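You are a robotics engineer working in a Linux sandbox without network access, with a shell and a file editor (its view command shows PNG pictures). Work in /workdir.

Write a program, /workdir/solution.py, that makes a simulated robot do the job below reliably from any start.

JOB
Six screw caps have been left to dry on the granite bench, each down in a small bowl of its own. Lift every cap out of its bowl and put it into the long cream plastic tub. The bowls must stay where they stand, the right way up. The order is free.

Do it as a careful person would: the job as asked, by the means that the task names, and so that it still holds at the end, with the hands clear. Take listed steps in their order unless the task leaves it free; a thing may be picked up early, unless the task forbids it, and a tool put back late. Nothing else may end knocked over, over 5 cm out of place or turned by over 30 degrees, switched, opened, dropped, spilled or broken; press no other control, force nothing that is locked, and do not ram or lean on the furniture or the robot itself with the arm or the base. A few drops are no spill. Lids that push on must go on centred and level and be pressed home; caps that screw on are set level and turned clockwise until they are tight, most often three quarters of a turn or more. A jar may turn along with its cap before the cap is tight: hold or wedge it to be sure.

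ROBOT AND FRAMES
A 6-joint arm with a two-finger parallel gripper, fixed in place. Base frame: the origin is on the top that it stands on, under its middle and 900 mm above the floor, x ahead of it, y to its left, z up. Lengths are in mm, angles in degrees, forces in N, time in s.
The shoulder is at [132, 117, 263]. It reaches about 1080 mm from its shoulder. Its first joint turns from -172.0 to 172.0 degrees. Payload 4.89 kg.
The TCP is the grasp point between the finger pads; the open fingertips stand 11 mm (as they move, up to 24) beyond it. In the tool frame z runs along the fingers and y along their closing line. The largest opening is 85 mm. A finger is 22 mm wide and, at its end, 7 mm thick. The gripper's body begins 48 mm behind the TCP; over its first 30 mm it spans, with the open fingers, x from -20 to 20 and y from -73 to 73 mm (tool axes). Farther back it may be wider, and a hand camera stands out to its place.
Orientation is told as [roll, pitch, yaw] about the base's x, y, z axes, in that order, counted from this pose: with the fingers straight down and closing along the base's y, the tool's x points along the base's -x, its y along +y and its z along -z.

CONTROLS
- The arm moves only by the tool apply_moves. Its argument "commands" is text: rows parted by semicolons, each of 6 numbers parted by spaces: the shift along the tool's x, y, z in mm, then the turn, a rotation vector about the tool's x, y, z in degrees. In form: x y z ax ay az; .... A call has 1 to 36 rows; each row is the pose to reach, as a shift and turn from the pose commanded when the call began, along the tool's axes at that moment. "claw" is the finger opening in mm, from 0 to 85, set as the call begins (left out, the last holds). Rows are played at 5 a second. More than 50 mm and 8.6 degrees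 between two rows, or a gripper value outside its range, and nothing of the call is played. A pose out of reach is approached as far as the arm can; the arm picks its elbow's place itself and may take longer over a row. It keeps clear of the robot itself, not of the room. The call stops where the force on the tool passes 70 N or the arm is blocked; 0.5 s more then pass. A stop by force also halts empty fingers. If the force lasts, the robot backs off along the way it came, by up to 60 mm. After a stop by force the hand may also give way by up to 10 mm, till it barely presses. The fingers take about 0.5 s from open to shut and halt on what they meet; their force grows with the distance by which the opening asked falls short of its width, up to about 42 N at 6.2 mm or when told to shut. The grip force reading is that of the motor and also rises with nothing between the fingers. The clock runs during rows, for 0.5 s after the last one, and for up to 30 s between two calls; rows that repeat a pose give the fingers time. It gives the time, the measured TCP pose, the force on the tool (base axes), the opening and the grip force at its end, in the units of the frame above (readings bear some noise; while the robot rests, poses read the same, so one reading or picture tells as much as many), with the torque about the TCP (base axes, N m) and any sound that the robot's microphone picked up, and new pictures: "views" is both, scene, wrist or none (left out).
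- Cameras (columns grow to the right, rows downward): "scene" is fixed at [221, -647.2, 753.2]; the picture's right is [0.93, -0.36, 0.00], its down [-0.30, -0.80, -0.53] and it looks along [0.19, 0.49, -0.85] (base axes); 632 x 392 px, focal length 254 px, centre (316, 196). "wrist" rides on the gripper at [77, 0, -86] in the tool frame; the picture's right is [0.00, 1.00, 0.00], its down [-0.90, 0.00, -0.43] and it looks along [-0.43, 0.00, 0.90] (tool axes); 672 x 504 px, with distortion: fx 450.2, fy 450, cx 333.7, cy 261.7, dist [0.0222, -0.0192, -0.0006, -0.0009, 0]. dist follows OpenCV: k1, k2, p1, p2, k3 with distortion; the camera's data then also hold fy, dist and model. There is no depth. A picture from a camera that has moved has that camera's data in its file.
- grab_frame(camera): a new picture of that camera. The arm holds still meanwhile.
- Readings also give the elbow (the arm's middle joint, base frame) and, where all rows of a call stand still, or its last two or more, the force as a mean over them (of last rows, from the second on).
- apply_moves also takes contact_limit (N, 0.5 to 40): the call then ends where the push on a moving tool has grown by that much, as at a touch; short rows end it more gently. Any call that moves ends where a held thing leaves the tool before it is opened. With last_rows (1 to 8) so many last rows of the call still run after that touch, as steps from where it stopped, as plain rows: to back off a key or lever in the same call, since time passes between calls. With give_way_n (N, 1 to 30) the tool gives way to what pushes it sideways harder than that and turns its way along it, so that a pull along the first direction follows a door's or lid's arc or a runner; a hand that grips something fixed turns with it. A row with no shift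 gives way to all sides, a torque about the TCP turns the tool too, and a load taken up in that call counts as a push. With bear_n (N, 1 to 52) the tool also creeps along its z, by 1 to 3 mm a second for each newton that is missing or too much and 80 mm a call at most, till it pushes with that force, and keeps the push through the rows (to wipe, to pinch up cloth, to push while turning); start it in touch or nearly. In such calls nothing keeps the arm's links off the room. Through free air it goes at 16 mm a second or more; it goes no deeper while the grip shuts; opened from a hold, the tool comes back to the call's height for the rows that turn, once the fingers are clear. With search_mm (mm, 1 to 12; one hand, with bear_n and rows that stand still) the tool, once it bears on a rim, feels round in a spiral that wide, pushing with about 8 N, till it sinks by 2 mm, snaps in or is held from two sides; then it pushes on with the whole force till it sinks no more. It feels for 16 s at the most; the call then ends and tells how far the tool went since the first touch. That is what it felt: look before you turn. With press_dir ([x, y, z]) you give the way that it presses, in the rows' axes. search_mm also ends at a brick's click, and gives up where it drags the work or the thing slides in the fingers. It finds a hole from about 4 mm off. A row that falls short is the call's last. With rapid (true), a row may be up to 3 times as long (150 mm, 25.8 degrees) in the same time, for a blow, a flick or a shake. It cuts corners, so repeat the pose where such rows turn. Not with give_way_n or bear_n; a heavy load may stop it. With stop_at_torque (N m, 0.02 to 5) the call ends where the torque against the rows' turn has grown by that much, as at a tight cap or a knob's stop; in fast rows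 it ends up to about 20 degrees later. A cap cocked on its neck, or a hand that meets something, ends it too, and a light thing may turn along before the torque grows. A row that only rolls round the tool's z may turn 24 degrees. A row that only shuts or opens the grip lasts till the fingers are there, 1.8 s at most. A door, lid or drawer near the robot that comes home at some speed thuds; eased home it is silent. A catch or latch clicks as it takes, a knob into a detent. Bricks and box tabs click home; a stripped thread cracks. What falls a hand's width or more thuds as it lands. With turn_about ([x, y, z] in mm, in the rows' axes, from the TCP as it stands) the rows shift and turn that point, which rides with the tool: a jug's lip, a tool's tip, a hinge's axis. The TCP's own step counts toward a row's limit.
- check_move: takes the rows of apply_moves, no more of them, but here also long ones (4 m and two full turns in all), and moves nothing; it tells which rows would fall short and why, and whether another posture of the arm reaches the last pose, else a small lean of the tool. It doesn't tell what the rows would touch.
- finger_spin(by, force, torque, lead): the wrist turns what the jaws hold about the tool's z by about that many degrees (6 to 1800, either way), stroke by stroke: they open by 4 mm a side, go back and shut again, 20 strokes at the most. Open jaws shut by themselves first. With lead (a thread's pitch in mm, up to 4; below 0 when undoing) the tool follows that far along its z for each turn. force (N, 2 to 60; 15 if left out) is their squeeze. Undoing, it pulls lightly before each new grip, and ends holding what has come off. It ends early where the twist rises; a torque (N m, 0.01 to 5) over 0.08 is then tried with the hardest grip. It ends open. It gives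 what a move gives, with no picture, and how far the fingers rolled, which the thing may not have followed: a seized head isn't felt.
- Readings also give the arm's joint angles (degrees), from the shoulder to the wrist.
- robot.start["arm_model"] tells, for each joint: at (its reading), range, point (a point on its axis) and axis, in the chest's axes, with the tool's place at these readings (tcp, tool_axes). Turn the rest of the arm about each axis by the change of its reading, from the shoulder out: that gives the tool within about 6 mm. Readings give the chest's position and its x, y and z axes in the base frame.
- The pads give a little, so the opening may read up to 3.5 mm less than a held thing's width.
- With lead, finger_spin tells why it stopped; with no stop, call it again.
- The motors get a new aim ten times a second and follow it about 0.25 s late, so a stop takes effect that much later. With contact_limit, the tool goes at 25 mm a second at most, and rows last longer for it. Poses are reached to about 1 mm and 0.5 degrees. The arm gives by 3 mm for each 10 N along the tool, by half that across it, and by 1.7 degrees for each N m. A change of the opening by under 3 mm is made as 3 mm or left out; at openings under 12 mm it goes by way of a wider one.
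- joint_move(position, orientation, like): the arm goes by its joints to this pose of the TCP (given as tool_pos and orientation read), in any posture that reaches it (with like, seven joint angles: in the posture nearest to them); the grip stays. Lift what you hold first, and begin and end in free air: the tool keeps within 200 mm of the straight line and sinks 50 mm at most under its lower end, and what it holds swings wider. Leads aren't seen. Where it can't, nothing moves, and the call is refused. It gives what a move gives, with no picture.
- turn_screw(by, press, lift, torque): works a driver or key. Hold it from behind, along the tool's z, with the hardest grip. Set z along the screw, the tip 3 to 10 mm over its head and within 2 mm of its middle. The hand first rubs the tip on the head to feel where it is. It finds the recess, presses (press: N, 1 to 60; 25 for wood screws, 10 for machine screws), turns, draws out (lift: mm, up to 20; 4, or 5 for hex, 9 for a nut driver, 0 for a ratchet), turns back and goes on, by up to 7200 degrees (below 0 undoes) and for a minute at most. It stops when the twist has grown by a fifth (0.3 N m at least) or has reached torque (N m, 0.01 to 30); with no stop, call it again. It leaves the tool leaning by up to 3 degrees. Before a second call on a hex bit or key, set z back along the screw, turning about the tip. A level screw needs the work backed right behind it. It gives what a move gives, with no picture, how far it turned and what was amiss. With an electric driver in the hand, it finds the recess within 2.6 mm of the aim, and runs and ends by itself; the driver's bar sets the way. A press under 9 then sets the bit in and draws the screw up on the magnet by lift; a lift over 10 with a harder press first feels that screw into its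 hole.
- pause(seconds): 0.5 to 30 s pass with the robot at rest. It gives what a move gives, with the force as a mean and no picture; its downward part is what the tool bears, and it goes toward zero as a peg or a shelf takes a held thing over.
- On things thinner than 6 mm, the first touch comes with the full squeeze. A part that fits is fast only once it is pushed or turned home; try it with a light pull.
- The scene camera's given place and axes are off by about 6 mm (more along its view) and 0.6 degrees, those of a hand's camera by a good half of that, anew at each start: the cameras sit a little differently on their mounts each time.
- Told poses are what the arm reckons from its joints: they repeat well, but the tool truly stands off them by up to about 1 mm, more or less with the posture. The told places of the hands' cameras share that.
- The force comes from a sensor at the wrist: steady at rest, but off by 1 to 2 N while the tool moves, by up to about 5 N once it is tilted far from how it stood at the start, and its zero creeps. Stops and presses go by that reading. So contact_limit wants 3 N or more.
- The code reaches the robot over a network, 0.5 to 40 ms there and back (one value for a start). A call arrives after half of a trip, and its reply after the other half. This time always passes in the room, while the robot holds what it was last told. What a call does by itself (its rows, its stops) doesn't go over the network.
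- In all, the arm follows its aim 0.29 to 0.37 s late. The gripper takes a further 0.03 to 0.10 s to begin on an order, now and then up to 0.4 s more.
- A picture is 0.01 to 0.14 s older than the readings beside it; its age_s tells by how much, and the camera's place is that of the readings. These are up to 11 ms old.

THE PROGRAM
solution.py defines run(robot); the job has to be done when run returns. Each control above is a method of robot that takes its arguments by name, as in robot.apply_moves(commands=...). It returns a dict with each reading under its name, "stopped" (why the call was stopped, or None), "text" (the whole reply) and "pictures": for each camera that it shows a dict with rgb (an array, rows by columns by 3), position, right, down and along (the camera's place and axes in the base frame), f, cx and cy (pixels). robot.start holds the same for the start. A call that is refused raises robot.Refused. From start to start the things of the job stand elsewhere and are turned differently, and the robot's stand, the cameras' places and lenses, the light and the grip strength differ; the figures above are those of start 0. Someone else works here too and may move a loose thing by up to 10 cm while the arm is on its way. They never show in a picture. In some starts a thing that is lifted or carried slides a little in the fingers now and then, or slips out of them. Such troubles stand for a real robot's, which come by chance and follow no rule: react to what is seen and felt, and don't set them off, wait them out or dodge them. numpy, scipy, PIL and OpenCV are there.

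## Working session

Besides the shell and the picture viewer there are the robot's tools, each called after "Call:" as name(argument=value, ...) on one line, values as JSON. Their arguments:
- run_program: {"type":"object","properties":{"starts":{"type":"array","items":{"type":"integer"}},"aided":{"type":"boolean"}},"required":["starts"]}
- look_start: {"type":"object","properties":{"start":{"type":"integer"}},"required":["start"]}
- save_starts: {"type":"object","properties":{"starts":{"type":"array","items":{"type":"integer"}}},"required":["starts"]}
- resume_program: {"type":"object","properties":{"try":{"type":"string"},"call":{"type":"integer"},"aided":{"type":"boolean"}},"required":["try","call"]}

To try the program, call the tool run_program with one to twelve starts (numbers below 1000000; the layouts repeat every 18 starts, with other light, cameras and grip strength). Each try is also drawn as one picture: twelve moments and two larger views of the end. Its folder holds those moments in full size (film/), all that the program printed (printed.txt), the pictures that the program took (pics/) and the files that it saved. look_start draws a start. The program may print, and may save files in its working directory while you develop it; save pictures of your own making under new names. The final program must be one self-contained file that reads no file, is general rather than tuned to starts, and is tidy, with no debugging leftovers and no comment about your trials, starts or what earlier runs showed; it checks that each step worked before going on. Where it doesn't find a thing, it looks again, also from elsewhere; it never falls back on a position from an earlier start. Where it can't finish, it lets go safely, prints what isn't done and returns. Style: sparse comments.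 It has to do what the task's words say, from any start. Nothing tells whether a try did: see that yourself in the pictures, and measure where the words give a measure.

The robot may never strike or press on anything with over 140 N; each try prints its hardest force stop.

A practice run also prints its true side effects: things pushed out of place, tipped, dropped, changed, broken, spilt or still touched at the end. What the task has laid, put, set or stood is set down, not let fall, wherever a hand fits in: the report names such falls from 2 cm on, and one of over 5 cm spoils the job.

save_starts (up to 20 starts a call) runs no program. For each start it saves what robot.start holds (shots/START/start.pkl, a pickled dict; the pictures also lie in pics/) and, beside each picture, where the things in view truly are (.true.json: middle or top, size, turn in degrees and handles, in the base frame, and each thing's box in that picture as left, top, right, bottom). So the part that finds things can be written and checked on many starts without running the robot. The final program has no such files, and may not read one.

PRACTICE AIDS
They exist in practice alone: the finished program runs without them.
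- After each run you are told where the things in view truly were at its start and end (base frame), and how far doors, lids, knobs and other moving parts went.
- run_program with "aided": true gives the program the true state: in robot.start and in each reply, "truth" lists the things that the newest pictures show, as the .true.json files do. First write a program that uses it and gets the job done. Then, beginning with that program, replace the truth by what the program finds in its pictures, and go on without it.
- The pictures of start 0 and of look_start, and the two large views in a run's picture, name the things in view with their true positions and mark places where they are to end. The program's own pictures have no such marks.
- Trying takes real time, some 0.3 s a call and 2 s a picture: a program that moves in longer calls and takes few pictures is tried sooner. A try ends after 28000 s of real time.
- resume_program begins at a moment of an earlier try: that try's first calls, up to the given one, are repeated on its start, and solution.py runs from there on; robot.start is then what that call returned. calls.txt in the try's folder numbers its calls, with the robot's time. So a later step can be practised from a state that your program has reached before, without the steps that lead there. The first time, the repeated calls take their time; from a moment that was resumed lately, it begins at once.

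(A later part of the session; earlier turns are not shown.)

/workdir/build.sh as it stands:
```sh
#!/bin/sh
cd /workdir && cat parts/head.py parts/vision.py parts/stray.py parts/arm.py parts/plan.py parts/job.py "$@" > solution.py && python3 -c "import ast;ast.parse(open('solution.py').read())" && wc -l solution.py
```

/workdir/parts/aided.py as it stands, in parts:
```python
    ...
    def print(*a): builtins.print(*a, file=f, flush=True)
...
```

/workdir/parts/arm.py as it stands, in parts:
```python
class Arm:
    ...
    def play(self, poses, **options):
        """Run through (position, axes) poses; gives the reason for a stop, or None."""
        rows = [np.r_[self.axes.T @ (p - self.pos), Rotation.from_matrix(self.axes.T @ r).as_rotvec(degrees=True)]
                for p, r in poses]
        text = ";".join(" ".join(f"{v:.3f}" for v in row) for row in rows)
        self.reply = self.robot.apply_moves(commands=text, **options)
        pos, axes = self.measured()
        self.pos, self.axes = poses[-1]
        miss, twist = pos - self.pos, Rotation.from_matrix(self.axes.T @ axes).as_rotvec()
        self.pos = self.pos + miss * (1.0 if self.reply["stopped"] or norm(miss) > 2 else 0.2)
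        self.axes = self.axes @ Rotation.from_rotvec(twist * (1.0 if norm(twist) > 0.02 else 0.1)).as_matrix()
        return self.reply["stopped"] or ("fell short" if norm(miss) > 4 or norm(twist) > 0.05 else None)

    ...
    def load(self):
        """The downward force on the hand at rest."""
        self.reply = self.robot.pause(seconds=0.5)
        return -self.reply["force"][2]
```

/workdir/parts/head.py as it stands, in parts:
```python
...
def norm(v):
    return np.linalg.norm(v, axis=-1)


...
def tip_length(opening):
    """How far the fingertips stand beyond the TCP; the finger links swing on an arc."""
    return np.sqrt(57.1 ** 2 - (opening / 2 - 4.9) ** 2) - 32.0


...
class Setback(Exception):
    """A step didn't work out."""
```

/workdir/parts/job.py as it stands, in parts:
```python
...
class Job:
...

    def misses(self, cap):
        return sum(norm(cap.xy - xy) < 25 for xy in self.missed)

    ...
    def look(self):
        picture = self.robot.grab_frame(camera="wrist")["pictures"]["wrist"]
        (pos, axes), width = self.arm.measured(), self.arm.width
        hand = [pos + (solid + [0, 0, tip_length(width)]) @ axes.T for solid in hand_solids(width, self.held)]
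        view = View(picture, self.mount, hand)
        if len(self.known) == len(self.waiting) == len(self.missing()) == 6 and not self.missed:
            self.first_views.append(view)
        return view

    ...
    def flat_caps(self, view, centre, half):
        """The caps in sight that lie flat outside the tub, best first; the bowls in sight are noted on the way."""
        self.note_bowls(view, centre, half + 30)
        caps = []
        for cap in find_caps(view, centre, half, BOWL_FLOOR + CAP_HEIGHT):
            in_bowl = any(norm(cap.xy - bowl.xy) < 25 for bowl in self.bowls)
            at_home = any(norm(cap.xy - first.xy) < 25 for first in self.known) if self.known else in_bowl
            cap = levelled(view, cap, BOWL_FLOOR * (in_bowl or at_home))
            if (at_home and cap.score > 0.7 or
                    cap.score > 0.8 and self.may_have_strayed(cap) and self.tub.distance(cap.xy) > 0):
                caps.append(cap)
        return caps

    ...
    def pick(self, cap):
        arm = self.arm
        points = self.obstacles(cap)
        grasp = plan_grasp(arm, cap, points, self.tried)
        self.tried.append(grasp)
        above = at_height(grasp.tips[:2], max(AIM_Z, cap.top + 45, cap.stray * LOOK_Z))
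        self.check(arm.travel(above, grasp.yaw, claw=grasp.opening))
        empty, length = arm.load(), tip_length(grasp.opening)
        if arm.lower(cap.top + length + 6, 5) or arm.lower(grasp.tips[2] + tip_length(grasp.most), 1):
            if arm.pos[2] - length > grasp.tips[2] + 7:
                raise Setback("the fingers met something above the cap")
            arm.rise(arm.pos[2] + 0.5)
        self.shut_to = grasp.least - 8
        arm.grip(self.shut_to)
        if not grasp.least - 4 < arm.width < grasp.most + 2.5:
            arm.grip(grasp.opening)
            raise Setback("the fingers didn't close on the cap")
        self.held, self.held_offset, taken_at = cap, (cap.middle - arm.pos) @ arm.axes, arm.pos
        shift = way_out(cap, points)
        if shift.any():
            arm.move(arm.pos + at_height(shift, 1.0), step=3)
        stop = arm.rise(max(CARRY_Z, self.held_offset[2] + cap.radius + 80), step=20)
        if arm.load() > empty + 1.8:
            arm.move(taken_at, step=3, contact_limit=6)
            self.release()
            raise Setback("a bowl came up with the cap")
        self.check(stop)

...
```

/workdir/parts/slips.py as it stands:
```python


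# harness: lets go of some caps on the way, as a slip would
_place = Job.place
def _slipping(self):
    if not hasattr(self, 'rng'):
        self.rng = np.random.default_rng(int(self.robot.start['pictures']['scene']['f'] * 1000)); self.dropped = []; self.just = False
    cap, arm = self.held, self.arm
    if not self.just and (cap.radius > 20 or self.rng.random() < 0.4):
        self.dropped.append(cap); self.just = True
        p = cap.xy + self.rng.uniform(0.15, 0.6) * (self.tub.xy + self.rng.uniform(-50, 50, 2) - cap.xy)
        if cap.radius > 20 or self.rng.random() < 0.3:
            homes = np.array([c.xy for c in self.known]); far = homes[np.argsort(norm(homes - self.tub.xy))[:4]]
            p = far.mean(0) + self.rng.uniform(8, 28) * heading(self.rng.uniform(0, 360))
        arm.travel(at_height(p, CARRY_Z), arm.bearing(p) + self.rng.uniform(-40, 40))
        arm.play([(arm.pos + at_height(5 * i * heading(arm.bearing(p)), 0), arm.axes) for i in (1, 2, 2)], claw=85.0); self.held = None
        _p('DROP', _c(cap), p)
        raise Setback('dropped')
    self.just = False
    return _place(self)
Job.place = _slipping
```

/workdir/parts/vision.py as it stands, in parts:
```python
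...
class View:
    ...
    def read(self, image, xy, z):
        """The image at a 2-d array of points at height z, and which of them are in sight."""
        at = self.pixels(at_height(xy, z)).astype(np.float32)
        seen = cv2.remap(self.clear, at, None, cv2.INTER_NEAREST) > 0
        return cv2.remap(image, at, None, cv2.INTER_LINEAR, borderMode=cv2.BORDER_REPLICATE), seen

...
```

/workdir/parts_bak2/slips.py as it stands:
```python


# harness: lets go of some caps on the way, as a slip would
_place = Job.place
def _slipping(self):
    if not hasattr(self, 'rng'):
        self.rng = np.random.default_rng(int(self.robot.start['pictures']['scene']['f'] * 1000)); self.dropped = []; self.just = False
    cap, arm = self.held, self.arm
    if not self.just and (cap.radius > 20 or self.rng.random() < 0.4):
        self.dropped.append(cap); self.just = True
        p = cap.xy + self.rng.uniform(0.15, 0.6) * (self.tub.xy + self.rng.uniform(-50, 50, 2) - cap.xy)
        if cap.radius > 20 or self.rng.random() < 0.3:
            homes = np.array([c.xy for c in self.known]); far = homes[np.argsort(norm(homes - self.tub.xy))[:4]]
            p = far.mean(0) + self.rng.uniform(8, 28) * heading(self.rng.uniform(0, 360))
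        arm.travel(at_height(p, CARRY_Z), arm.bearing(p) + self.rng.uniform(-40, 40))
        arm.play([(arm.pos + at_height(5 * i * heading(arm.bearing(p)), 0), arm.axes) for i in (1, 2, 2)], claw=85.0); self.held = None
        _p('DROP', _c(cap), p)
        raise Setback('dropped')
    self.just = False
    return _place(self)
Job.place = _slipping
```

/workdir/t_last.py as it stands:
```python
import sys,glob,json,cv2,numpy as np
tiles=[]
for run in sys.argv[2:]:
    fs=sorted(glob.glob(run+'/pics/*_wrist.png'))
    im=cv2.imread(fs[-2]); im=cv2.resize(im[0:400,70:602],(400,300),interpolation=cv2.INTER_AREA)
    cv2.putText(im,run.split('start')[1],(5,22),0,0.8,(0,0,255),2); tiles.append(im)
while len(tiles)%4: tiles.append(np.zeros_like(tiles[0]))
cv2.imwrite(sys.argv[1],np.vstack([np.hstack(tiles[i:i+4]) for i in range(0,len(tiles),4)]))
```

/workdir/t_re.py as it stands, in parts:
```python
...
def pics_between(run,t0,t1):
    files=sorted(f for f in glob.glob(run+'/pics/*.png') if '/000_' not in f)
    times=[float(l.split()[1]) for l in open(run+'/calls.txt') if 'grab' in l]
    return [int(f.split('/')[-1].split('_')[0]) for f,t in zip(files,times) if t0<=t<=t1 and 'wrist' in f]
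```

View /workdir/v/s1008.png

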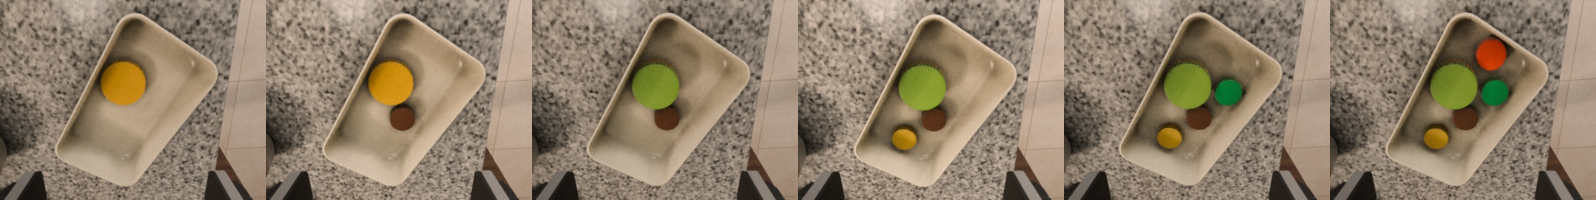

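Call:
run_program(starts=[1010,1011,1012,1013,1014,1015,1016,1017])

```text
start 1010: the program ran to its end; ended at 315 s after 144 calls; force stops 0; side effects: none; picture: runs/024_start1010/film.png
truly, at the start (base frame, mm): strawberry jam jar lid middle [380.0, 45.0, 15.0], turned 0.0 degrees; food tub middle [1007.0, -26.0, 30.0], turned -67.0 degrees; peanut butter jar lid middle [520.0, 45.0, 15.0], turned 0.0 degrees; sweetener bottle cap middle [380.0, -90.0, 15.0], turned 0.0 degrees; honey bottle cap middle [520.0, -90.0, 15.0], turned 0.0 degrees; soy sauce bottle cap middle [660.0, -90.0, 15.0], turned 0.0 degrees; fabric softener bottle cap middle [660.0, 45.0, 15.0], turned 0.0 degrees; bowl middle [520.0, -90.0, 24.0], turned 0.0 degrees; bowl middle [660.0, -90.0, 26.0], turned 0.0 degrees; bowl middle [520.0, 45.0, 26.0], turned 0.0 degrees; bowl middle [660.0, 45.0, 26.0], turned 0.0 degrees; boiled potato middle [653.0, -226.0, 25.0], turned 3.0 degrees; bowl middle [380.0, -90.0, 24.0], turned 0.0 degrees; bowl middle [470.0, -240.0, 27.0], turned 0.0 degrees; bowl middle [380.0, 45.0, 26.0], turned 0.0 degrees; saucer middle [660.0, -250.0, 11.0], turned 0.0 degrees
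truly, at the end (base frame, mm): strawberry jam jar lid middle [1038.0, -48.0, 27.0], turned -180.0 degrees; food tub middle [1007.0, -26.0, 30.0], turned -67.0 degrees; sweetener bottle cap middle [979.0, 38.0, 12.0], turned -51.0 degrees; soy sauce bottle cap middle [1016.0, 17.0, 12.0], turned 16.0 degrees; bowl middle [520.0, 45.0, 26.0], turned 0.0 degrees; bowl middle [520.0, -90.0, 24.0], turned 0.0 degrees; bowl middle [380.0, 45.0, 26.0], turned 0.0 degrees; bowl middle [380.0, -90.0, 24.0], turned 0.0 degrees; bowl middle [660.0, 45.0, 26.0], turned 0.0 degrees; bowl middle [660.0, -90.0, 26.0], turned 0.0 degrees; bowl middle [470.0, -240.0, 27.0], turned 0.0 degrees; boiled potato middle [653.0, -226.0, 25.0], turned 3.0 degrees; glass middle [270.0, -270.0, 55.0], turned 0.0 degrees; oiling dauber middle [360.0, -310.0, 33.0], turned 0.0 degrees; saucer middle [660.0, -250.0, 11.0], turned 0.0 degrees; boiled potato middle [667.0, -268.0, 24.0], turned -2.0 degrees
truly, parts that move: kitchen scale tare button slides from 0 (shut) to 2 (open) mm: -0 at the start, -0 to -0 on the way, -0 at the end
All six caps are in the tub.

start 1011: the program ran to its end; ended at 323 s after 144 calls; force stops 0; side effects: none; picture: runs/024_start1011/film.png
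truly, at the start (base frame, mm): strawberry jam jar lid middle [301.0, -237.0, 15.0], turned -45.0 degrees; food tub middle [747.0, -735.0, 30.0], turned 159.0 degrees; peanut butter jar lid middle [400.0, -336.0, 15.0], turned -45.0 degrees; sweetener bottle cap middle [205.0, -332.0, 15.0], turned -45.0 degrees; honey bottle cap middle [304.0, -431.0, 15.0], turned -45.0 degrees; soy sauce bottle cap middle [403.0, -530.0, 15.0], turned -45.0 degrees; fabric softener bottle cap middle [499.0, -435.0, 15.0], turned -45.0 degrees; potato ricer ram middle [21.0, -658.0, 241.0], slid to -0.0 (shut 0.0, open 83.0); potato ricer lever middle [-36.0, -666.0, 395.0], turned to -0.0 degrees (shut 0.0, open 95.0); bowl middle [163.0, -502.0, 27.0], turned -45.0 degrees; bowl middle [304.0, -431.0, 24.0], turned -45.0 degrees; boiled potato middle [302.0, -621.0, 25.0], turned -42.0 degrees; oiling dauber middle [35.0, -474.0, 33.0], turned -45.0 degrees; boiled potato middle [282.0, -661.0, 24.0], turned -47.0 degrees; bowl middle [205.0, -332.0, 24.0], turned -45.0 degrees; glass middle [0.0, -382.0, 55.0], turned -45.0 degrees
truly, at the end (base frame, mm): strawberry jam jar lid middle [691.0, -713.0, 27.0], turned -22.0 degrees; food tub middle [747.0, -736.0, 30.0], turned 159.0 degrees; sweetener bottle cap middle [689.0, -714.0, 42.0], turned 40.0 degrees; honey bottle cap middle [784.0, -752.0, 12.0], turned 173.0 degrees; soy sauce bottle cap middle [730.0, -759.0, 12.0], turned 108.0 degrees; fabric softener bottle cap middle [747.0, -715.0, 12.0], turned -171.0 degrees; bowl middle [400.0, -336.0, 26.0], turned -45.0 degrees; bowl middle [304.0, -431.0, 24.0], turned -45.0 degrees; bowl middle [301.0, -237.0, 26.0], turned -45.0 degrees; bowl middle [205.0,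 -332.0, 24.0], turned -45.0 degrees; bowl middle [499.0, -435.0, 26.0], turned -45.0 degrees; bowl middle [403.0, -530.0, 26.0], turned -45.0 degrees; bowl middle [163.0, -502.0, 27.0], turned -45.0 degrees; boiled potato middle [302.0, -621.0, 25.0], turned -42.0 degrees; glass middle [0.0, -382.0, 55.0], turned -45.0 degrees; oiling dauber middle [35.0, -474.0, 33.0], turned -45.0 degrees
truly, parts that move: potato ricer ram slides from 0 (shut) to 83 (open) mm: -0 at the start, -0 to -0 on the way, -0 at the end; potato ricer lever turns from 0 (shut) to 95 (open) degrees: -0 at the start, -0 to -0 on the way, -0 at the end; kitchen scale tare button slides from 0 (shut) to 2 (open) mm: -0 at the start, -0 to -0 on the way, -0 at the end
All six caps are in the tub.

start 1012: the program ran to its end; ended at 300 s after 135 calls; force stops 0; side effects: none; picture: runs/024_start1012/film.png
truly, at the start (base frame, mm): strawberry jam jar lid middle [265.0, -202.0, 15.0], turned -45.0 degrees; food tub middle [525.0, -602.0, 30.0], turned 58.0 degrees; peanut butter jar lid middle [364.0, -301.0, 15.0], turned -45.0 degrees; sweetener bottle cap middle [170.0, -297.0, 15.0], turned -45.0 degrees; honey bottle cap middle [269.0, -396.0, 15.0], turned -45.0 degrees; soy sauce bottle cap middle [368.0, -495.0, 15.0], turned -45.0 degrees; fabric softener bottle cap middle [463.0, -400.0, 15.0], turned -45.0 degrees; potato ricer ram middle [-14.0, -622.0, 241.0], slid to -0.0 (shut 0.0, open 83.0); boiled potato middle [266.0, -586.0, 25.0], turned -42.0 degrees; bowl middle [269.0, -396.0, 24.0], turned -45.0 degrees; bowl middle [127.0, -467.0, 27.0], turned -45.0 degrees; bowl middle [368.0, -495.0, 26.0], turned -45.0 degrees; boiled potato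 middle [247.0, -626.0, 24.0], turned -47.0 degrees; saucer middle [255.0, -608.0, 11.0], turned -45.0 degrees; bowl middle [170.0, -297.0, 24.0], turned -45.0 degrees; bowl middle [364.0, -301.0, 26.0], turned -45.0 degrees
truly, at the end (base frame, mm): strawberry jam jar lid middle [555.0, -591.0, 12.0], turned 3.0 degrees; food tub middle [525.0, -602.0, 30.0], turned 58.0 degrees; peanut butter jar lid middle [495.0, -613.0, 12.0], turned -48.0 degrees; sweetener bottle cap middle [563.0, -539.0, 12.0], turned -42.0 degrees; honey bottle cap middle [486.0, -663.0, 12.0], turned -105.0 degrees; soy sauce bottle cap middle [534.0, -649.0, 12.0], turned -19.0 degrees; fabric softener bottle cap middle [517.0, -554.0, 12.0], turned -32.0 degrees; bowl middle [364.0, -301.0, 26.0], turned -45.0 degrees; bowl middle [269.0, -396.0, 24.0], turned -45.0 degrees; bowl middle [265.0, -202.0, 26.0], turned -45.0 degrees; bowl middle [170.0, -297.0, 24.0], turned -45.0 degrees; bowl middle [463.0, -400.0, 26.0], turned -45.0 degrees; bowl middle [368.0, -495.0, 26.0], turned -45.0 degrees; bowl middle [127.0, -467.0, 27.0], turned -45.0 degrees; boiled potato middle [266.0, -586.0, 25.0], turned -42.0 degrees; glass middle [-35.0, -346.0, 55.0], turned -45.0 degrees
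truly, parts that move: potato ricer ram slides from 0 (shut) to 83 (open) mm: -0 at the start, -0 to -0 on the way, -0 at the end
All six caps are in the tub.

start 1013: the program ran to its end; ended at 360 s after 157 calls; force stops 0; side effects: none; picture: runs/024_start1013/film.png
truly, at the start (base frame, mm): strawberry jam jar lid middle [265.0, -202.0, 15.0], turned -45.0 degrees; food tub middle [590.0, -663.0, 30.0], turned 75.0 degrees; peanut butter jar lid middle [364.0, -301.0, 15.0], turned -45.0 degrees; sweetener bottle cap middle [170.0, -297.0, 15.0], turned -45.0 degrees; honey bottle cap middle [269.0, -396.0, 15.0], turned -45.0 degrees; soy sauce bottle cap middle [368.0, -495.0, 15.0], turned -45.0 degrees; fabric softener bottle cap middle [463.0, -400.0, 15.0], turned -45.0 degrees; bowl middle [127.0, -467.0, 27.0], turned -45.0 degrees; bowl middle [269.0, -396.0, 24.0], turned -45.0 degrees; boiled potato middle [266.0, -586.0, 25.0], turned -42.0 degrees; bowl middle [170.0, -297.0, 24.0], turned -45.0 degrees; oiling dauber middle [0.0, -438.0, 33.0], turned -45.0 degrees; boiled potato middle [247.0, -626.0, 24.0], turned -47.0 degrees; glass middle [-35.0, -346.0, 55.0], turned -45.0 degrees; saucer middle [255.0, -608.0, 11.0], turned -45.0 degrees; bowl middle [368.0, -495.0, 26.0], turned -45.0 degrees
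truly, at the end (base frame, mm): strawberry jam jar lid middle [604.0, -692.0, 12.0], turned -9.0 degrees; food tub middle [590.0, -663.0, 30.0], turned 75.0 degrees; peanut butter jar lid middle [576.0, -635.0, 12.0], turned -30.0 degrees; sweetener bottle cap middle [547.0, -694.0, 12.0], turned 65.0 degrees; honey bottle cap middle [630.0, -634.0, 12.0], turned 2.0 degrees; soy sauce bottle cap middle [608.0, -594.0, 12.0], turned -92.0 degrees; fabric softener bottle cap middle [571.0, -733.0, 12.0], turned -90.0 degrees; bowl middle [364.0, -301.0, 26.0], turned -45.0 degrees; bowl middle [269.0, -396.0, 24.0], turned -45.0 degrees; bowl middle [265.0, -202.0, 26.0], turned -45.0 degrees; bowl middle [170.0, -297.0, 24.0], turned -45.0 degrees; bowl middle [463.0, -400.0, 26.0], turned -45.0 degrees; bowl middle [368.0, -495.0, 26.0], turned -45.0 degrees; bowl middle [127.0, -467.0, 27.0], turned -45.0 degrees; boiled potato middle [266.0, -586.0, 25.0], turned -42.0 degrees; glass middle [-35.0, -346.0, 55.0], turned -45.0 degrees
truly, parts that move: kitchen scale tare button slides from 0 (shut) to 2 (open) mm: -0 at the start, -0 to -0 on the way, -0 at the end
Looking again: a bowl came up with the cap.
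All six caps are in the tub.

start 1014: the program ran to its end; ended at 303 s after 134 calls; force stops 0; side effects: none; picture: runs/024_start1014/film.png
truly, at the start (base frame, mm): strawberry jam jar lid middle [265.0, -202.0, 15.0], turned -45.0 degrees; food tub middle [712.0, -665.0, 30.0], turned -147.0 degrees; peanut butter jar lid middle [364.0, -301.0, 15.0], turned -45.0 degrees; sweetener bottle cap middle [170.0, -297.0, 15.0], turned -45.0 degrees; honey bottle cap middle [269.0, -396.0, 15.0], turned -45.0 degrees; soy sauce bottle cap middle [368.0, -495.0, 15.0], turned -45.0 degrees; fabric softener bottle cap middle [463.0, -400.0, 15.0], turned -45.0 degrees; bowl middle [265.0, -202.0, 26.0], turned -45.0 degrees; bowl middle [364.0, -301.0, 26.0], turned -45.0 degrees; bowl middle [463.0, -400.0, 26.0], turned -45.0 degrees
truly, at the end (base frame, mm): strawberry jam jar lid middle [677.0, -665.0, 27.0], turned -20.0 degrees; food tub middle [712.0, -666.0, 30.0], turned -147.0 degrees; sweetener bottle cap middle [726.0, -621.0, 12.0], turned 23.0 degrees; honey bottle cap middle [695.0, -716.0, 12.0], turned -36.0 degrees; soy sauce bottle cap middle [769.0, -640.0, 12.0], turned -165.0 degrees; fabric softener bottle cap middle [732.0, -678.0, 12.0], turned -42.0 degrees; bowl middle [364.0, -301.0, 26.0], turned -45.0 degrees; bowl middle [269.0, -396.0, 24.0], turned -45.0 degrees; bowl middle [265.0, -202.0, 26.0], turned -45.0 degrees; bowl middle [170.0, -297.0, 24.0], turned -45.0 degrees; bowl middle [463.0, -400.0, 26.0], turned -45.0 degrees; bowl middle [368.0, -495.0, 26.0], turned -45.0 degrees; bowl middle [127.0, -467.0, 27.0], turned -45.0 degrees; boiled potato middle [266.0, -586.0, 25.0], turned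 -42.0 degrees; saucer middle [255.0, -608.0, 11.0], turned -45.0 degrees; boiled potato middle [247.0, -626.0, 24.0], turned -47.0 degrees
truly, parts that move: kitchen scale tare button slides from 0 (shut) to 2 (open) mm: -0 at the start, -0 to -0 on the way, -0 at the end; can crusher ram slides from 0 (shut) to 105 (open) mm: -0 at the start, -0 to -0 on the way, -0 at the end
All six caps are in the tub.

start 1015: the program ran to its end; ended at 298 s after 135 calls; force stops 0; side effects: none; picture: runs/024_start1015/film.png
truly, at the start (base frame, mm): strawberry jam jar lid middle [265.0, -202.0, 15.0], turned -45.0 degrees; food tub middle [563.0, -615.0, 30.0], turned 17.0 degrees; peanut butter jar lid middle [364.0, -301.0, 15.0], turned -45.0 degrees; sweetener bottle cap middle [170.0, -297.0, 15.0], turned -45.0 degrees; honey bottle cap middle [269.0, -396.0, 15.0], turned -45.0 degrees; soy sauce bottle cap middle [368.0, -495.0, 15.0], turned -45.0 degrees; fabric softener bottle cap middle [463.0, -400.0, 15.0], turned -45.0 degrees; bowl middle [269.0, -396.0, 24.0], turned -45.0 degrees; bowl middle [127.0, -467.0, 27.0], turned -45.0 degrees; boiled potato middle [266.0, -586.0, 25.0], turned -42.0 degrees; potato ricer ram middle [-14.0, -622.0, 241.0], slid to -0.0 (shut 0.0, open 83.0); bowl middle [368.0, -495.0, 26.0], turned -45.0 degrees; boiled potato middle [247.0, -626.0, 24.0], turned -47.0 degrees; saucer middle [255.0, -608.0, 11.0], turned -45.0 degrees; bowl middle [170.0, -297.0, 24.0], turned -45.0 degrees; bowl middle [364.0, -301.0, 26.0], turned -45.0 degrees
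truly, at the end (base frame, mm): strawberry jam jar lid middle [536.0, -602.0, 12.0], turned -39.0 degrees; food tub middle [563.0, -615.0, 30.0], turned 17.0 degrees; peanut butter jar lid middle [592.0, -627.0, 12.0], turned -59.0 degrees; sweetener bottle cap middle [495.0, -635.0, 12.0], turned 96.0 degrees; honey bottle cap middle [633.0, -594.0, 12.0], turned 34.0 degrees; soy sauce bottle cap middle [538.0, -656.0, 12.0], turned -60.0 degrees; fabric softener bottle cap middle [591.0, -573.0, 12.0], turned -73.0 degrees; bowl middle [364.0, -301.0, 26.0], turned -45.0 degrees; bowl middle [269.0, -396.0, 24.0], turned -45.0 degrees; bowl middle [265.0, -201.0, 26.0], turned -45.0 degrees; bowl middle [170.0, -297.0, 24.0], turned -45.0 degrees; bowl middle [463.0, -400.0, 26.0], turned -45.0 degrees; bowl middle [368.0, -495.0, 26.0], turned -45.0 degrees; bowl middle [127.0, -467.0, 27.0], turned -45.0 degrees; boiled potato middle [266.0, -586.0, 25.0], turned -42.0 degrees; glass middle [-35.0, -346.0, 55.0], turned -45.0 degrees
truly, parts that move: potato ricer ram slides from 0 (shut) to 83 (open) mm: -0 at the start, -0 to -0 on the way, -0 at the end
All six caps are in the tub.

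start 1016: the program ran to its end; ended at 296 s after 131 calls; force stops 0; side effects: none; picture: runs/024_start1016/film.png
truly, at the start (base frame, mm): strawberry jam jar lid middle [301.0, -237.0, 15.0], turned -45.0 degrees; food tub middle [581.0, -662.0, 30.0], turned 82.0 degrees; peanut butter jar lid middle [400.0, -336.0, 15.0], turned -45.0 degrees; sweetener bottle cap middle [205.0, -332.0, 15.0], turned -45.0 degrees; honey bottle cap middle [304.0, -431.0, 15.0], turned -45.0 degrees; soy sauce bottle cap middle [403.0, -530.0, 15.0], turned -45.0 degrees; fabric softener bottle cap middle [499.0, -435.0, 15.0], turned -45.0 degrees; bowl middle [304.0, -431.0, 24.0], turned -45.0 degrees; bowl middle [205.0, -332.0, 24.0], turned -45.0 degrees; bowl middle [400.0, -336.0, 26.0], turned -45.0 degrees; bowl middle [301.0, -237.0, 26.0], turned -45.0 degrees; bowl middle [163.0, -502.0, 27.0], turned -45.0 degrees; bowl middle [403.0, -530.0, 26.0], turned -45.0 degrees; bowl middle [499.0, -435.0, 26.0], turned -45.0 degrees; boiled potato middle [302.0, -621.0, 25.0], turned -42.0 degrees; glass middle [0.0, -382.0, 55.0], turned -45.0 degrees
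truly, at the end (base frame, mm): strawberry jam jar lid middle [598.0, -690.0, 12.0], turned -24.0 degrees; food tub middle [581.0, -662.0, 30.0], turned 82.0 degrees; peanut butter jar lid middle [564.0, -637.0, 12.0], turned -24.0 degrees; sweetener bottle cap middle [542.0, -698.0, 12.0], turned 53.0 degrees; honey bottle cap middle [570.0, -735.0, 12.0], turned -83.0 degrees; soy sauce bottle cap middle [618.0, -631.0, 12.0], turned 3.0 degrees; fabric softener bottle cap middle [591.0, -591.0, 12.0], turned -98.0 degrees; bowl middle [400.0, -336.0, 26.0], turned -45.0 degrees; bowl middle [304.0, -431.0, 24.0], turned -45.0 degrees; bowl middle [300.0, -236.0, 26.0], turned -46.0 degrees; bowl middle [205.0, -332.0, 24.0], turned -45.0 degrees; bowl middle [499.0, -435.0, 26.0], turned -45.0 degrees; bowl middle [403.0, -530.0, 26.0], turned -45.0 degrees; bowl middle [163.0, -502.0, 27.0], turned -45.0 degrees; boiled potato middle [302.0, -621.0, 25.0], turned -42.0 degrees; glass middle [0.0, -382.0, 55.0], turned -45.0 degrees
All six caps are in the tub.

start 1017: the program ran to its end; ended at 300 s after 135 calls; force stops 0; side effects: none; picture: runs/024_start1017/film.png
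truly, at the start (base frame, mm): strawberry jam jar lid middle [265.0, -201.0, 15.0], turned -45.0 degrees; food tub middle [548.0, -587.0, 30.0], turned 137.0 degrees; peanut butter jar lid middle [364.0, -300.0, 15.0], turned -45.0 degrees; sweetener bottle cap middle [170.0, -297.0, 15.0], turned -45.0 degrees; honey bottle cap middle [269.0, -396.0, 15.0], turned -45.0 degrees; soy sauce bottle cap middle [368.0, -495.0, 15.0], turned -45.0 degrees; fabric softener bottle cap middle [463.0, -399.0, 15.0], turned -45.0 degrees; bowl middle [463.0, -399.0, 26.0], turned -45.0 degrees; bowl middle [364.0, -300.0, 26.0], turned -45.0 degrees; bowl middle [368.0, -495.0, 26.0], turned -45.0 degrees; bowl middle [269.0, -396.0, 24.0], turned -45.0 degrees; boiled potato middle [267.0, -586.0, 25.0], turned -42.0 degrees; bowl middle [265.0, -201.0, 26.0], turned -45.0 degrees; bowl middle [170.0, -297.0, 24.0], turned -45.0 degrees; saucer middle [255.0, -608.0, 11.0], turned -45.0 degrees; boiled potato middle [247.0, -625.0, 24.0], turned -47.0 degrees
truly, at the end (base frame, mm): strawberry jam jar lid middle [550.0, -618.0, 12.0], turned -98.0 degrees; food tub middle [548.0, -587.0, 30.0], turned 137.0 degrees; peanut butter jar lid middle [544.0, -555.0, 12.0], turned 31.0 degrees; sweetener bottle cap middle [598.0, -636.0, 12.0], turned 36.0 degrees; honey bottle cap middle [495.0, -538.0, 12.0], turned -26.0 degrees; soy sauce bottle cap middle [498.0, -584.0, 12.0], turned -120.0 degrees; fabric softener bottle cap middle [595.0, -589.0, 12.0], turned -134.0 degrees; bowl middle [364.0, -300.0, 26.0], turned -45.0 degrees; bowl middle [269.0, -396.0, 24.0], turned -45.0 degrees; bowl middle [265.0, -201.0, 26.0], turned -45.0 degrees; bowl middle [170.0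, -297.0, 24.0], turned -45.0 degrees; bowl middle [463.0, -399.0, 26.0], turned -45.0 degrees; bowl middle [368.0, -495.0, 26.0], turned -45.0 degrees; bowl middle [127.0, -467.0, 27.0], turned -45.0 degrees; boiled potato middle [267.0, -586.0, 25.0], turned -42.0 degrees; saucer middle [255.0, -608.0, 11.0], turned -45.0 degrees
All six caps are in the tub.
```

```bash
cd /workdir && python3 t_last.py v/last2.png runs/024_*; grep -n "" runs/024_start1013/calls.txt | awk '{print $2,$4}' | tr '\n' ';' | sed 's/apply_moves/m/g;s/grab_frame/G/g;s/pause/P/g' | cut -c1-1500; ls runs/024_start1013
```

```text
3.3 m;6.1 m;6.2 G;8.9 m;8.9 G;13.1 m;13.2 G;17.1 m;17.1 G;20.8 m;20.9 G;24.4 m;24.4 G;27.9 m;27.9 G;32.8 m;32.8 G;45.1 m;45.1 G;54.2 m;54.2 G;56.0 m;56.0 G;57.8 m;58.9 P;61.3 m;64.6 m;66.7 m;69.0 m;70.0 P;77.3 m;77.3 G;82.6 m;85.6 m;87.0 m;89.3 m;91.1 m;91.2 G;98.5 m;98.5 G;100.3 m;100.3 G;102.2 m;103.2 P;105.5 m;108.9 m;111.0 m;113.3 m;114.4 P;119.7 m;119.7 G;125.0 m;128.2 m;129.5 m;131.7 m;134.6 m;134.6 G;142.6 m;142.7 G;144.4 m;144.4 G;146.3 m;147.3 P;149.8 m;153.2 m;154.9 m;157.2 m;158.2 P;164.5 m;164.6 G;169.8 m;173.3 m;174.7 m;177.0 m;178.8 m;178.9 G;184.2 m;184.2 G;185.9 m;186.0 G;187.8 m;188.8 P;191.1 m;194.6 m;196.6 m;198.9 m;200.0 P;206.8 m;208.3 m;210.5 m;212.0 m;214.8 m;214.9 G;219.9 m;219.9 G;223.7 m;223.7 G;227.5 m;227.6 G;232.4 m;234.2 m;234.2 G;239.1 m;240.2 P;243.6 m;247.7 m;249.3 m;251.7 m;252.7 P;256.6 m;256.6 G;261.9 m;265.3 m;266.8 m;269.0 m;271.9 m;271.9 G;278.0 m;278.1 G;279.8 m;279.9 G;281.7 m;282.8 P;285.0 m;288.3 m;290.4 m;292.7 m;293.7 P;298.0 m;298.1 G;303.4 m;306.8 m;308.0 m;310.3 m;312.5 m;312.6 G;319.4 m;319.4 G;321.2 m;321.2 G;323.1 m;324.1 P;326.4 m;329.8 m;331.9 m;334.2 m;335.2 P;340.1 m;340.2 G;345.5 m;348.6 m;350.1 m;352.3 m;354.6 m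;354.6 G;360.4 m;360.4 G;
calls.txt
film
film.png
pics
printed.txt
solution.py
```

View /workdir/v/last2.png

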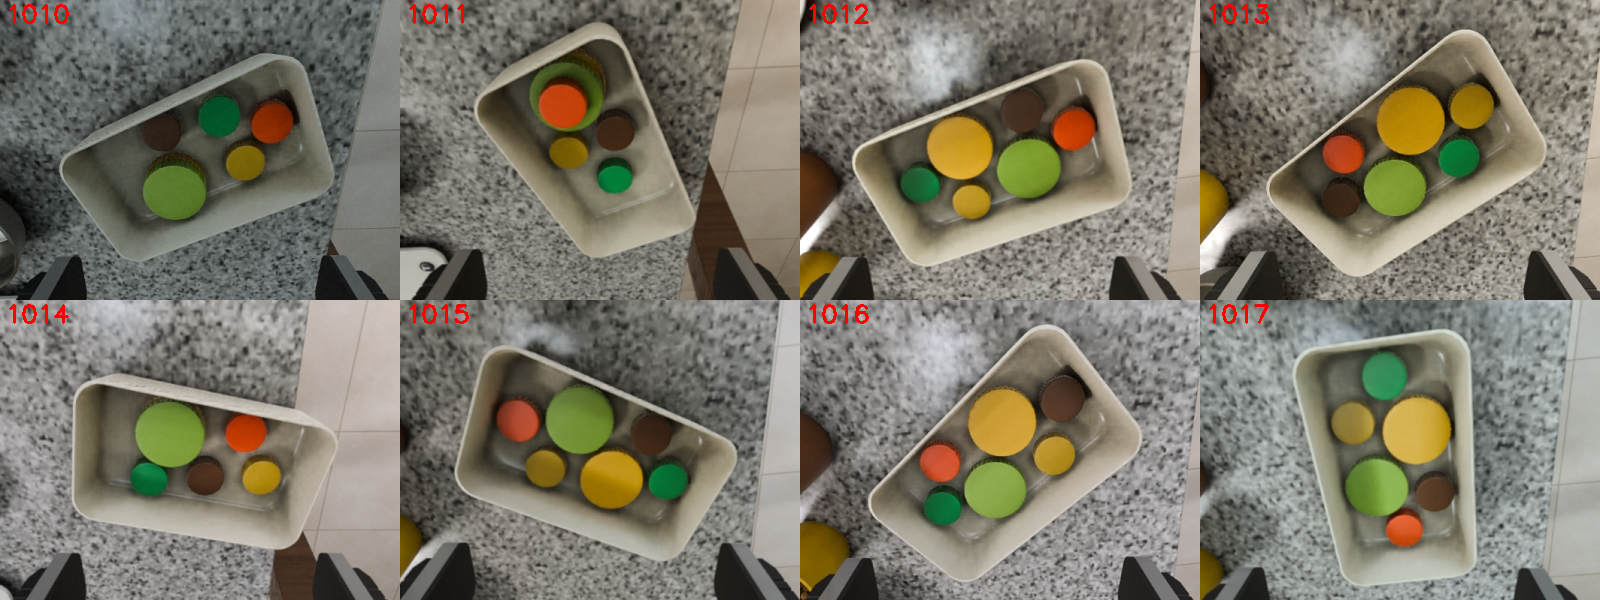

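```bash
cd /workdir && cp solution.py final_v1.py && cp -r parts parts_v1 && ./build.sh parts/trace.py
```

```text
1132 solution.py
```

Call:
run_program(starts=[1013], aided=true)

```text
start 1013: the program ran to its end; ended at 309 s after 135 calls; force stops 0; side effects: none; picture: runs/025_start1013/film.png
truly, at the start (base frame, mm): strawberry jam jar lid middle [265.0, -202.0, 15.0], turned -45.0 degrees; food tub middle [590.0, -663.0, 30.0], turned 75.0 degrees; peanut butter jar lid middle [364.0, -301.0, 15.0], turned -45.0 degrees; sweetener bottle cap middle [170.0, -297.0, 15.0], turned -45.0 degrees; honey bottle cap middle [269.0, -396.0, 15.0], turned -45.0 degrees; soy sauce bottle cap middle [368.0, -495.0, 15.0], turned -45.0 degrees; fabric softener bottle cap middle [463.0, -400.0, 15.0], turned -45.0 degrees; bowl middle [127.0, -467.0, 27.0], turned -45.0 degrees; bowl middle [269.0, -396.0, 24.0], turned -45.0 degrees; boiled potato middle [266.0, -586.0, 25.0], turned -42.0 degrees; bowl middle [170.0, -297.0, 24.0], turned -45.0 degrees; oiling dauber middle [0.0, -438.0, 33.0], turned -45.0 degrees; boiled potato middle [247.0, -626.0, 24.0], turned -47.0 degrees; glass middle [-35.0, -346.0, 55.0], turned -45.0 degrees; saucer middle [255.0, -608.0, 11.0], turned -45.0 degrees; bowl middle [368.0, -495.0, 26.0], turned -45.0 degrees
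truly, at the end (base frame, mm): strawberry jam jar lid middle [613.0, -646.0, 12.0], turned 20.0 degrees; food tub middle [589.0, -663.0, 30.0], turned 75.0 degrees; peanut butter jar lid middle [559.0, -684.0, 12.0], turned -15.0 degrees; sweetener bottle cap middle [573.0, -733.0, 12.0], turned -25.0 degrees; honey bottle cap middle [607.0, -594.0, 12.0], turned -88.0 degrees; soy sauce bottle cap middle [605.0, -708.0, 12.0], turned -2.0 degrees; fabric softener bottle cap middle [567.0, -621.0, 12.0], turned -15.0 degrees; bowl middle [364.0, -301.0, 26.0], turned -45.0 degrees; bowl middle [269.0, -396.0, 24.0], turned -45.0 degrees; bowl middle [265.0, -202.0, 26.0], turned -45.0 degrees; bowl middle [170.0, -297.0, 24.0], turned -45.0 degrees; bowl middle [463.0, -400.0, 26.0], turned -45.0 degrees; bowl middle [368.0, -495.0, 26.0], turned -45.0 degrees; bowl middle [127.0, -467.0, 27.0], turned -45.0 degrees; boiled potato middle [266.0, -586.0, 25.0], turned -42.0 degrees; glass middle [-35.0, -346.0, 55.0], turned -45.0 degrees
truly, parts that move: kitchen scale tare button slides from 0 (shut) to 2 (open) mm: -0 at the start, -0 to -0 on the way, -0 at the end
All six caps are in the tub.
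```

```bash
cd /workdir && grep "^load" runs/025_start1013/dbg.txt | awk '{printf "%s ", $2}'; echo; grep -B2 "^load" runs/025_start1013/dbg.txt | grep "^play" | cut -c1-110 | head -12
python3 - <<'EOF'
import glob,cv2,numpy as np
exec(open('t_re.py').read())
run='runs/024_start1013'
ns=pics_between(run,184,235); print(ns)
t=[cv2.resize(cv2.imread(f'{run}/pics/{n:03d}_wrist.png'),(320,240),interpolation=cv2.INTER_AREA) for n in ns]
while len(t)%4: t.append(t[0]*0)
cv2.imwrite('v/x.png',np.vstack([np.hstack(t[i:i+4]) for i in range(0,len(t),4)]))
EOF
```

```text
-1.1 -0.0 -1.3 0.3 -0.5 -0.6 -0.5 0.3 -0.9 -0.6 -0.8 0.7 
play t58 [367.5, -495.7, 89.7] [0.1, 0.1, -58.0] F[-1.3, 1.2, 1.0] w45.9 {'claw': np.float64(46.0)}  
play t69 [367.1, -495.2, 130.2] [0.1, 0.1, -58.0] F[-0.4, -0.2, 0.2] w35.6 {}  
play t103 [363.6, -301.3, 89.9] [-0.1, -0.1, -44.7] F[-1.0, 0.6, 1.5] w64.5 {'claw': np.float64(64.0)}  
play t114 [363.8, -301.6, 129.6] [0.1, 0.0, -44.7] F[-0.5, 0.7, -0.4] w57.2 {}  
play t144 [462.5, -399.9, 90.3] [0.0, 0.2, -44.7] F[-0.2, 0.8, 0.6] w45.9 {'claw': np.float64(46.0)}  
play t156 [462.6, -399.7, 129.5] [0.0, 0.2, -44.7] F[-0.3, 0.4, 0.3] w35.6 {}  
play t187 [264.8, -201.8, 89.3] [0.0, -0.1, -64.5] F[-0.9, 0.3, 0.8] w64.5 {'claw': np.float64(64.0)}  
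play t198 [264.9, -200.7, 129.0] [0.1, 0.0, -64.5] F[0.0, 0.4, -0.2] w57.2 {}  
play t230 [269.0, -396.8, 89.7] [0.1, -0.1, -62.3] F[-0.4, 0.8, 1.0] w46.4 {'claw': np.float64(46.0)}  
play t240 [268.2, -396.4, 130.2] [0.1, -0.1, -62.3] F[-0.5, 0.5, 0.5] w35.6 {}  
play t271 [169.4, -297.5, 90.1] [-0.2, -0.1, -124.8] F[-0.1, 0.7, 0.9] w46.4 {'claw': np.float64(46.0)}  
play t281 [168.9, -297.0, 130.0] [-0.2, -0.1, -124.8] F[-0.1, 0.9, -0.6] w35.1 {}  
[99, 101, 116, 119, 121, 123, 127]
```

View /workdir/v/x.png

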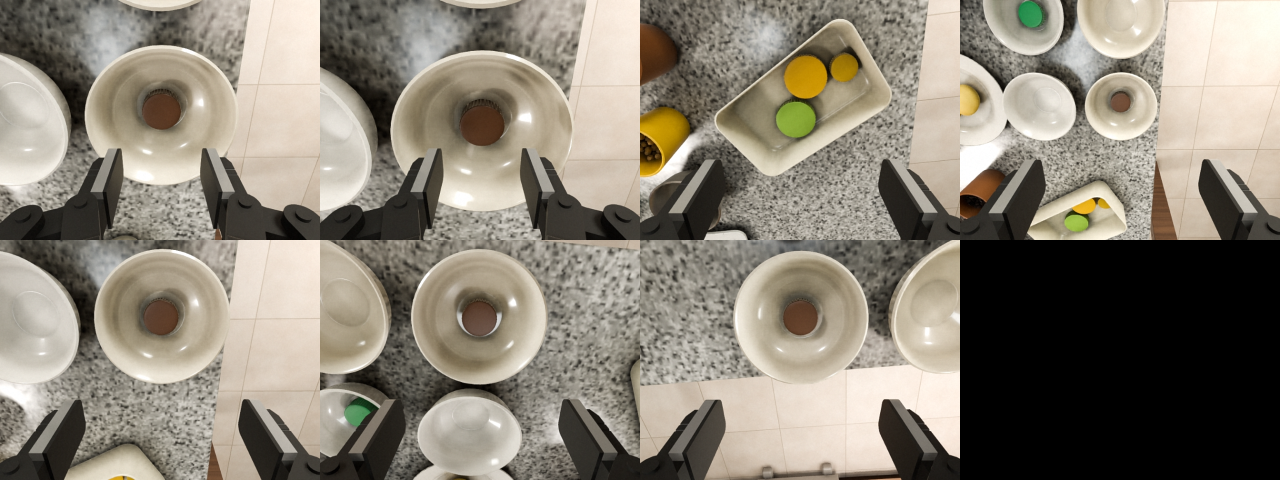

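```bash
cd /workdir && python3 - <<'EOF'
s=open('parts/job.py').read()
for a,b in [
("    def misses(self, cap):\n", "    def in_bowl(self, cap):\n        return any(norm(cap.xy - bowl.xy) < 25 for bowl in self.bowls)\n\n    def misses(self, cap):\n"),
("            in_bowl = any(norm(cap.xy - bowl.xy) < 25 for bowl in self.bowls)\n", "            in_bowl = self.in_bowl(cap)\n"),
("        empty, length = arm.load(), tip_length(grasp.opening)\n", "        length, by_rims = tip_length(grasp.opening), not self.in_bowl(cap)\n        empty = arm.load() if by_rims else None\n"),
("        if arm.load() > empty + 1.8:\n", "        if by_rims and arm.load() > empty + 1.8:\n"),
('raise Setback("a bowl came up with the cap")','raise Setback("the load was too heavy for a cap alone")'),
]:
    assert s.count(a)==1,a
    s=s.replace(a,b)
open('parts/job.py','w').write(s)
EOF
./build.sh parts/trace.py parts/slips.py
```

```text
1157 solution.py
```

Call:
run_program(starts=[315,321,324], aided=true)

```text
start 315: the program ran to its end; ended at 416 s after 174 calls; force stops 0; side effects: none; picture: runs/026_start315/film.png
truly, at the start (base frame, mm): strawberry jam jar lid middle [265.0, -201.0, 15.0], turned -45.0 degrees; food tub middle [548.0, -587.0, 30.0], turned 137.0 degrees; peanut butter jar lid middle [364.0, -300.0, 15.0], turned -45.0 degrees; sweetener bottle cap middle [170.0, -297.0, 15.0], turned -45.0 degrees; honey bottle cap middle [269.0, -396.0, 15.0], turned -45.0 degrees; soy sauce bottle cap middle [368.0, -495.0, 15.0], turned -45.0 degrees; fabric softener bottle cap middle [463.0, -399.0, 15.0], turned -45.0 degrees; bowl middle [364.0, -300.0, 26.0], turned -45.0 degrees; bowl middle [463.0, -399.0, 26.0], turned -45.0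 degrees; bowl middle [265.0, -201.0, 26.0], turned -45.0 degrees; bowl middle [269.0, -396.0, 24.0], turned -45.0 degrees; bowl middle [368.0, -495.0, 26.0], turned -45.0 degrees; bowl middle [170.0, -297.0, 24.0], turned -45.0 degrees
truly, at the end (base frame, mm): strawberry jam jar lid middle [555.0, -621.0, 12.0], turned 116.0 degrees; food tub middle [548.0, -587.0, 30.0], turned 137.0 degrees; peanut butter jar lid middle [517.0, -541.0, 12.0], turned -41.0 degrees; sweetener bottle cap middle [503.0, -588.0, 12.0], turned -55.0 degrees; honey bottle cap middle [564.0, -572.0, 12.0], turned -157.0 degrees; soy sauce bottle cap middle [597.0, -587.0, 12.0], turned -123.0 degrees; fabric softener bottle cap middle [603.0, -633.0, 12.0], turned -44.0 degrees; bowl middle [364.0, -300.0, 26.0], turned -45.0 degrees; bowl middle [269.0, -396.0, 24.0], turned -45.0 degrees; bowl middle [265.0, -201.0, 26.0], turned -44.0 degrees; bowl middle [170.0, -297.0, 24.0], turned -45.0 degrees; bowl middle [463.0, -399.0, 26.0], turned -45.0 degrees; bowl middle [368.0, -495.0, 26.0], turned -45.0 degrees; bowl middle [127.0, -467.0, 27.0], turned -45.0 degrees; saucer middle [255.0, -608.0, 11.0], turned -45.0 degrees; boiled potato middle [247.0, -625.0, 24.0], turned -47.0 degrees
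Looking again: dropped.
Looking again: dropped.
All six caps are in the tub.

start 321: the program ran to its end; ended at 643 s after 288 calls; force stops 0; side effects: none; picture: runs/026_start321/film.png
truly, at the start (base frame, mm): strawberry jam jar lid middle [301.0, -237.0, 15.0], turned -45.0 degrees; food tub middle [655.0, -756.0, 30.0], turned -82.0 degrees; peanut butter jar lid middle [400.0, -336.0, 15.0], turned -45.0 degrees; sweetener bottle cap middle [205.0, -332.0, 15.0], turned -45.0 degrees; honey bottle cap middle [304.0, -431.0, 15.0], turned -45.0 degrees; soy sauce bottle cap middle [403.0, -530.0, 15.0], turned -45.0 degrees; fabric softener bottle cap middle [499.0, -435.0, 15.0], turned -45.0 degrees; bowl middle [499.0, -435.0, 26.0], turned -45.0 degrees; bowl middle [400.0, -336.0, 26.0], turned -45.0 degrees; bowl middle [403.0, -530.0, 26.0], turned -45.0 degrees; bowl middle [304.0, -431.0, 24.0], turned -45.0 degrees; bowl middle [301.0, -237.0, 26.0], turned -45.0 degrees; boiled potato middle [302.0, -621.0, 25.0], turned -42.0 degrees; bowl middle [205.0, -332.0, 24.0], turned -45.0 degrees
truly, at the end (base frame, mm): strawberry jam jar lid middle [404.0, -458.0, 29.0], turned 43.0 degrees; food tub middle [655.0, -756.0, 30.0], turned -82.0 degrees; peanut butter jar lid middle [672.0, -731.0, 12.0], turned 56.0 degrees; sweetener bottle cap middle [660.0, -792.0, 12.0], turned 109.0 degrees; honey bottle cap middle [686.0, -817.0, 12.0], turned 158.0 degrees; soy sauce bottle cap middle [617.0, -721.0, 12.0], turned 173.0 degrees; fabric softener bottle cap middle [645.0, -685.0, 12.0], turned -83.0 degrees; coffee bean cup middle [432.0, -771.0, 40.0], turned -45.0 degrees; chickpea cup middle [495.0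, -862.0, 40.0], turned -45.0 degrees; bowl middle [499.0, -435.0, 26.0], turned -45.0 degrees; bowl middle [403.0, -534.0, 26.0], turned -45.0 degrees; meal bowl middle [587.0, -940.0, 28.0], turned -45.0 degrees; boiled potato middle [302.0, -621.0, 25.0], turned -42.0 degrees
truly, parts that move: kitchen scale tare button slides from 0 (shut) to 2 (open) mm: -0 at the start, -0 to -0 on the way, -0 at the end
Looking again: dropped.
Looking again: dropped.
Looking again: dropped.
Looking again: the fingers didn't close on the cap.
Looking again: the fingers didn't close on the cap.
Looking again: dropped.
Looking again: the fingers didn't close on the cap.
Looking again: the fingers didn't close on the cap.
Not done: 1 of the six caps are not in the tub.

start 324: the program ran to its end; ended at 450 s after 195 calls; force stops 0; side effects: none; picture: runs/026_start324/film.png
truly, at the start (base frame, mm): strawberry jam jar lid middle [265.0, -202.0, 15.0], turned -45.0 degrees; food tub middle [680.0, -704.0, 30.0], turned 100.0 degrees; peanut butter jar lid middle [364.0, -301.0, 15.0], turned -45.0 degrees; sweetener bottle cap middle [170.0, -297.0, 15.0], turned -45.0 degrees; honey bottle cap middle [269.0, -396.0, 15.0], turned -45.0 degrees; soy sauce bottle cap middle [368.0, -495.0, 15.0], turned -45.0 degrees; fabric softener bottle cap middle [463.0, -400.0, 15.0], turned -45.0 degrees; bowl middle [364.0, -301.0, 26.0], turned -45.0 degrees; bowl middle [463.0, -400.0, 26.0], turned -45.0 degrees; bowl middle [265.0, -202.0, 26.0], turned -45.0 degrees; bowl middle [269.0, -396.0, 24.0], turned -45.0 degrees; bowl middle [368.0, -495.0, 26.0], turned -45.0 degrees; bowl middle [170.0, -297.0, 24.0], turned -45.0 degrees; bowl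 middle [127.0, -467.0, 27.0], turned -45.0 degrees; boiled potato middle [266.0, -586.0, 25.0], turned -42.0 degrees; saucer middle [255.0, -608.0, 11.0], turned -45.0 degrees
truly, at the end (base frame, mm): strawberry jam jar lid middle [697.0, -675.0, 27.0], turned -114.0 degrees; food tub middle [680.0, -703.0, 30.0], turned 100.0 degrees; peanut butter jar lid middle [696.0, -675.0, 12.0], turned -31.0 degrees; sweetener bottle cap middle [666.0, -634.0, 12.0], turned -91.0 degrees; honey bottle cap middle [655.0, -720.0, 12.0], turned 27.0 degrees; soy sauce bottle cap middle [641.0, -669.0, 12.0], turned 24.0 degrees; fabric softener bottle cap middle [699.0, -739.0, 12.0], turned 145.0 degrees; bowl middle [364.0, -301.0, 26.0], turned -45.0 degrees; bowl middle [269.0, -396.0, 24.0], turned -45.0 degrees; bowl middle [265.0, -201.0, 26.0], turned -45.0 degrees; bowl middle [170.0, -297.0, 24.0], turned -45.0 degrees; bowl middle [463.0, -400.0, 26.0], turned -45.0 degrees; bowl middle [368.0, -495.0, 26.0], turned -45.0 degrees; bowl middle [127.0, -467.0, 27.0], turned -45.0 degrees; boiled potato middle [266.0, -586.0, 25.0], turned -42.0 degrees; saucer middle [255.0, -608.0, 11.0], turned -45.0 degrees
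truly, parts that move: kitchen scale tare button slides from 0 (shut) to 2 (open) mm: -0 at the start, -0 to -0 on the way, -0 at the end
Looking again: dropped.
Looking again: dropped.
Looking again: dropped.
All six caps are in the tub.
```

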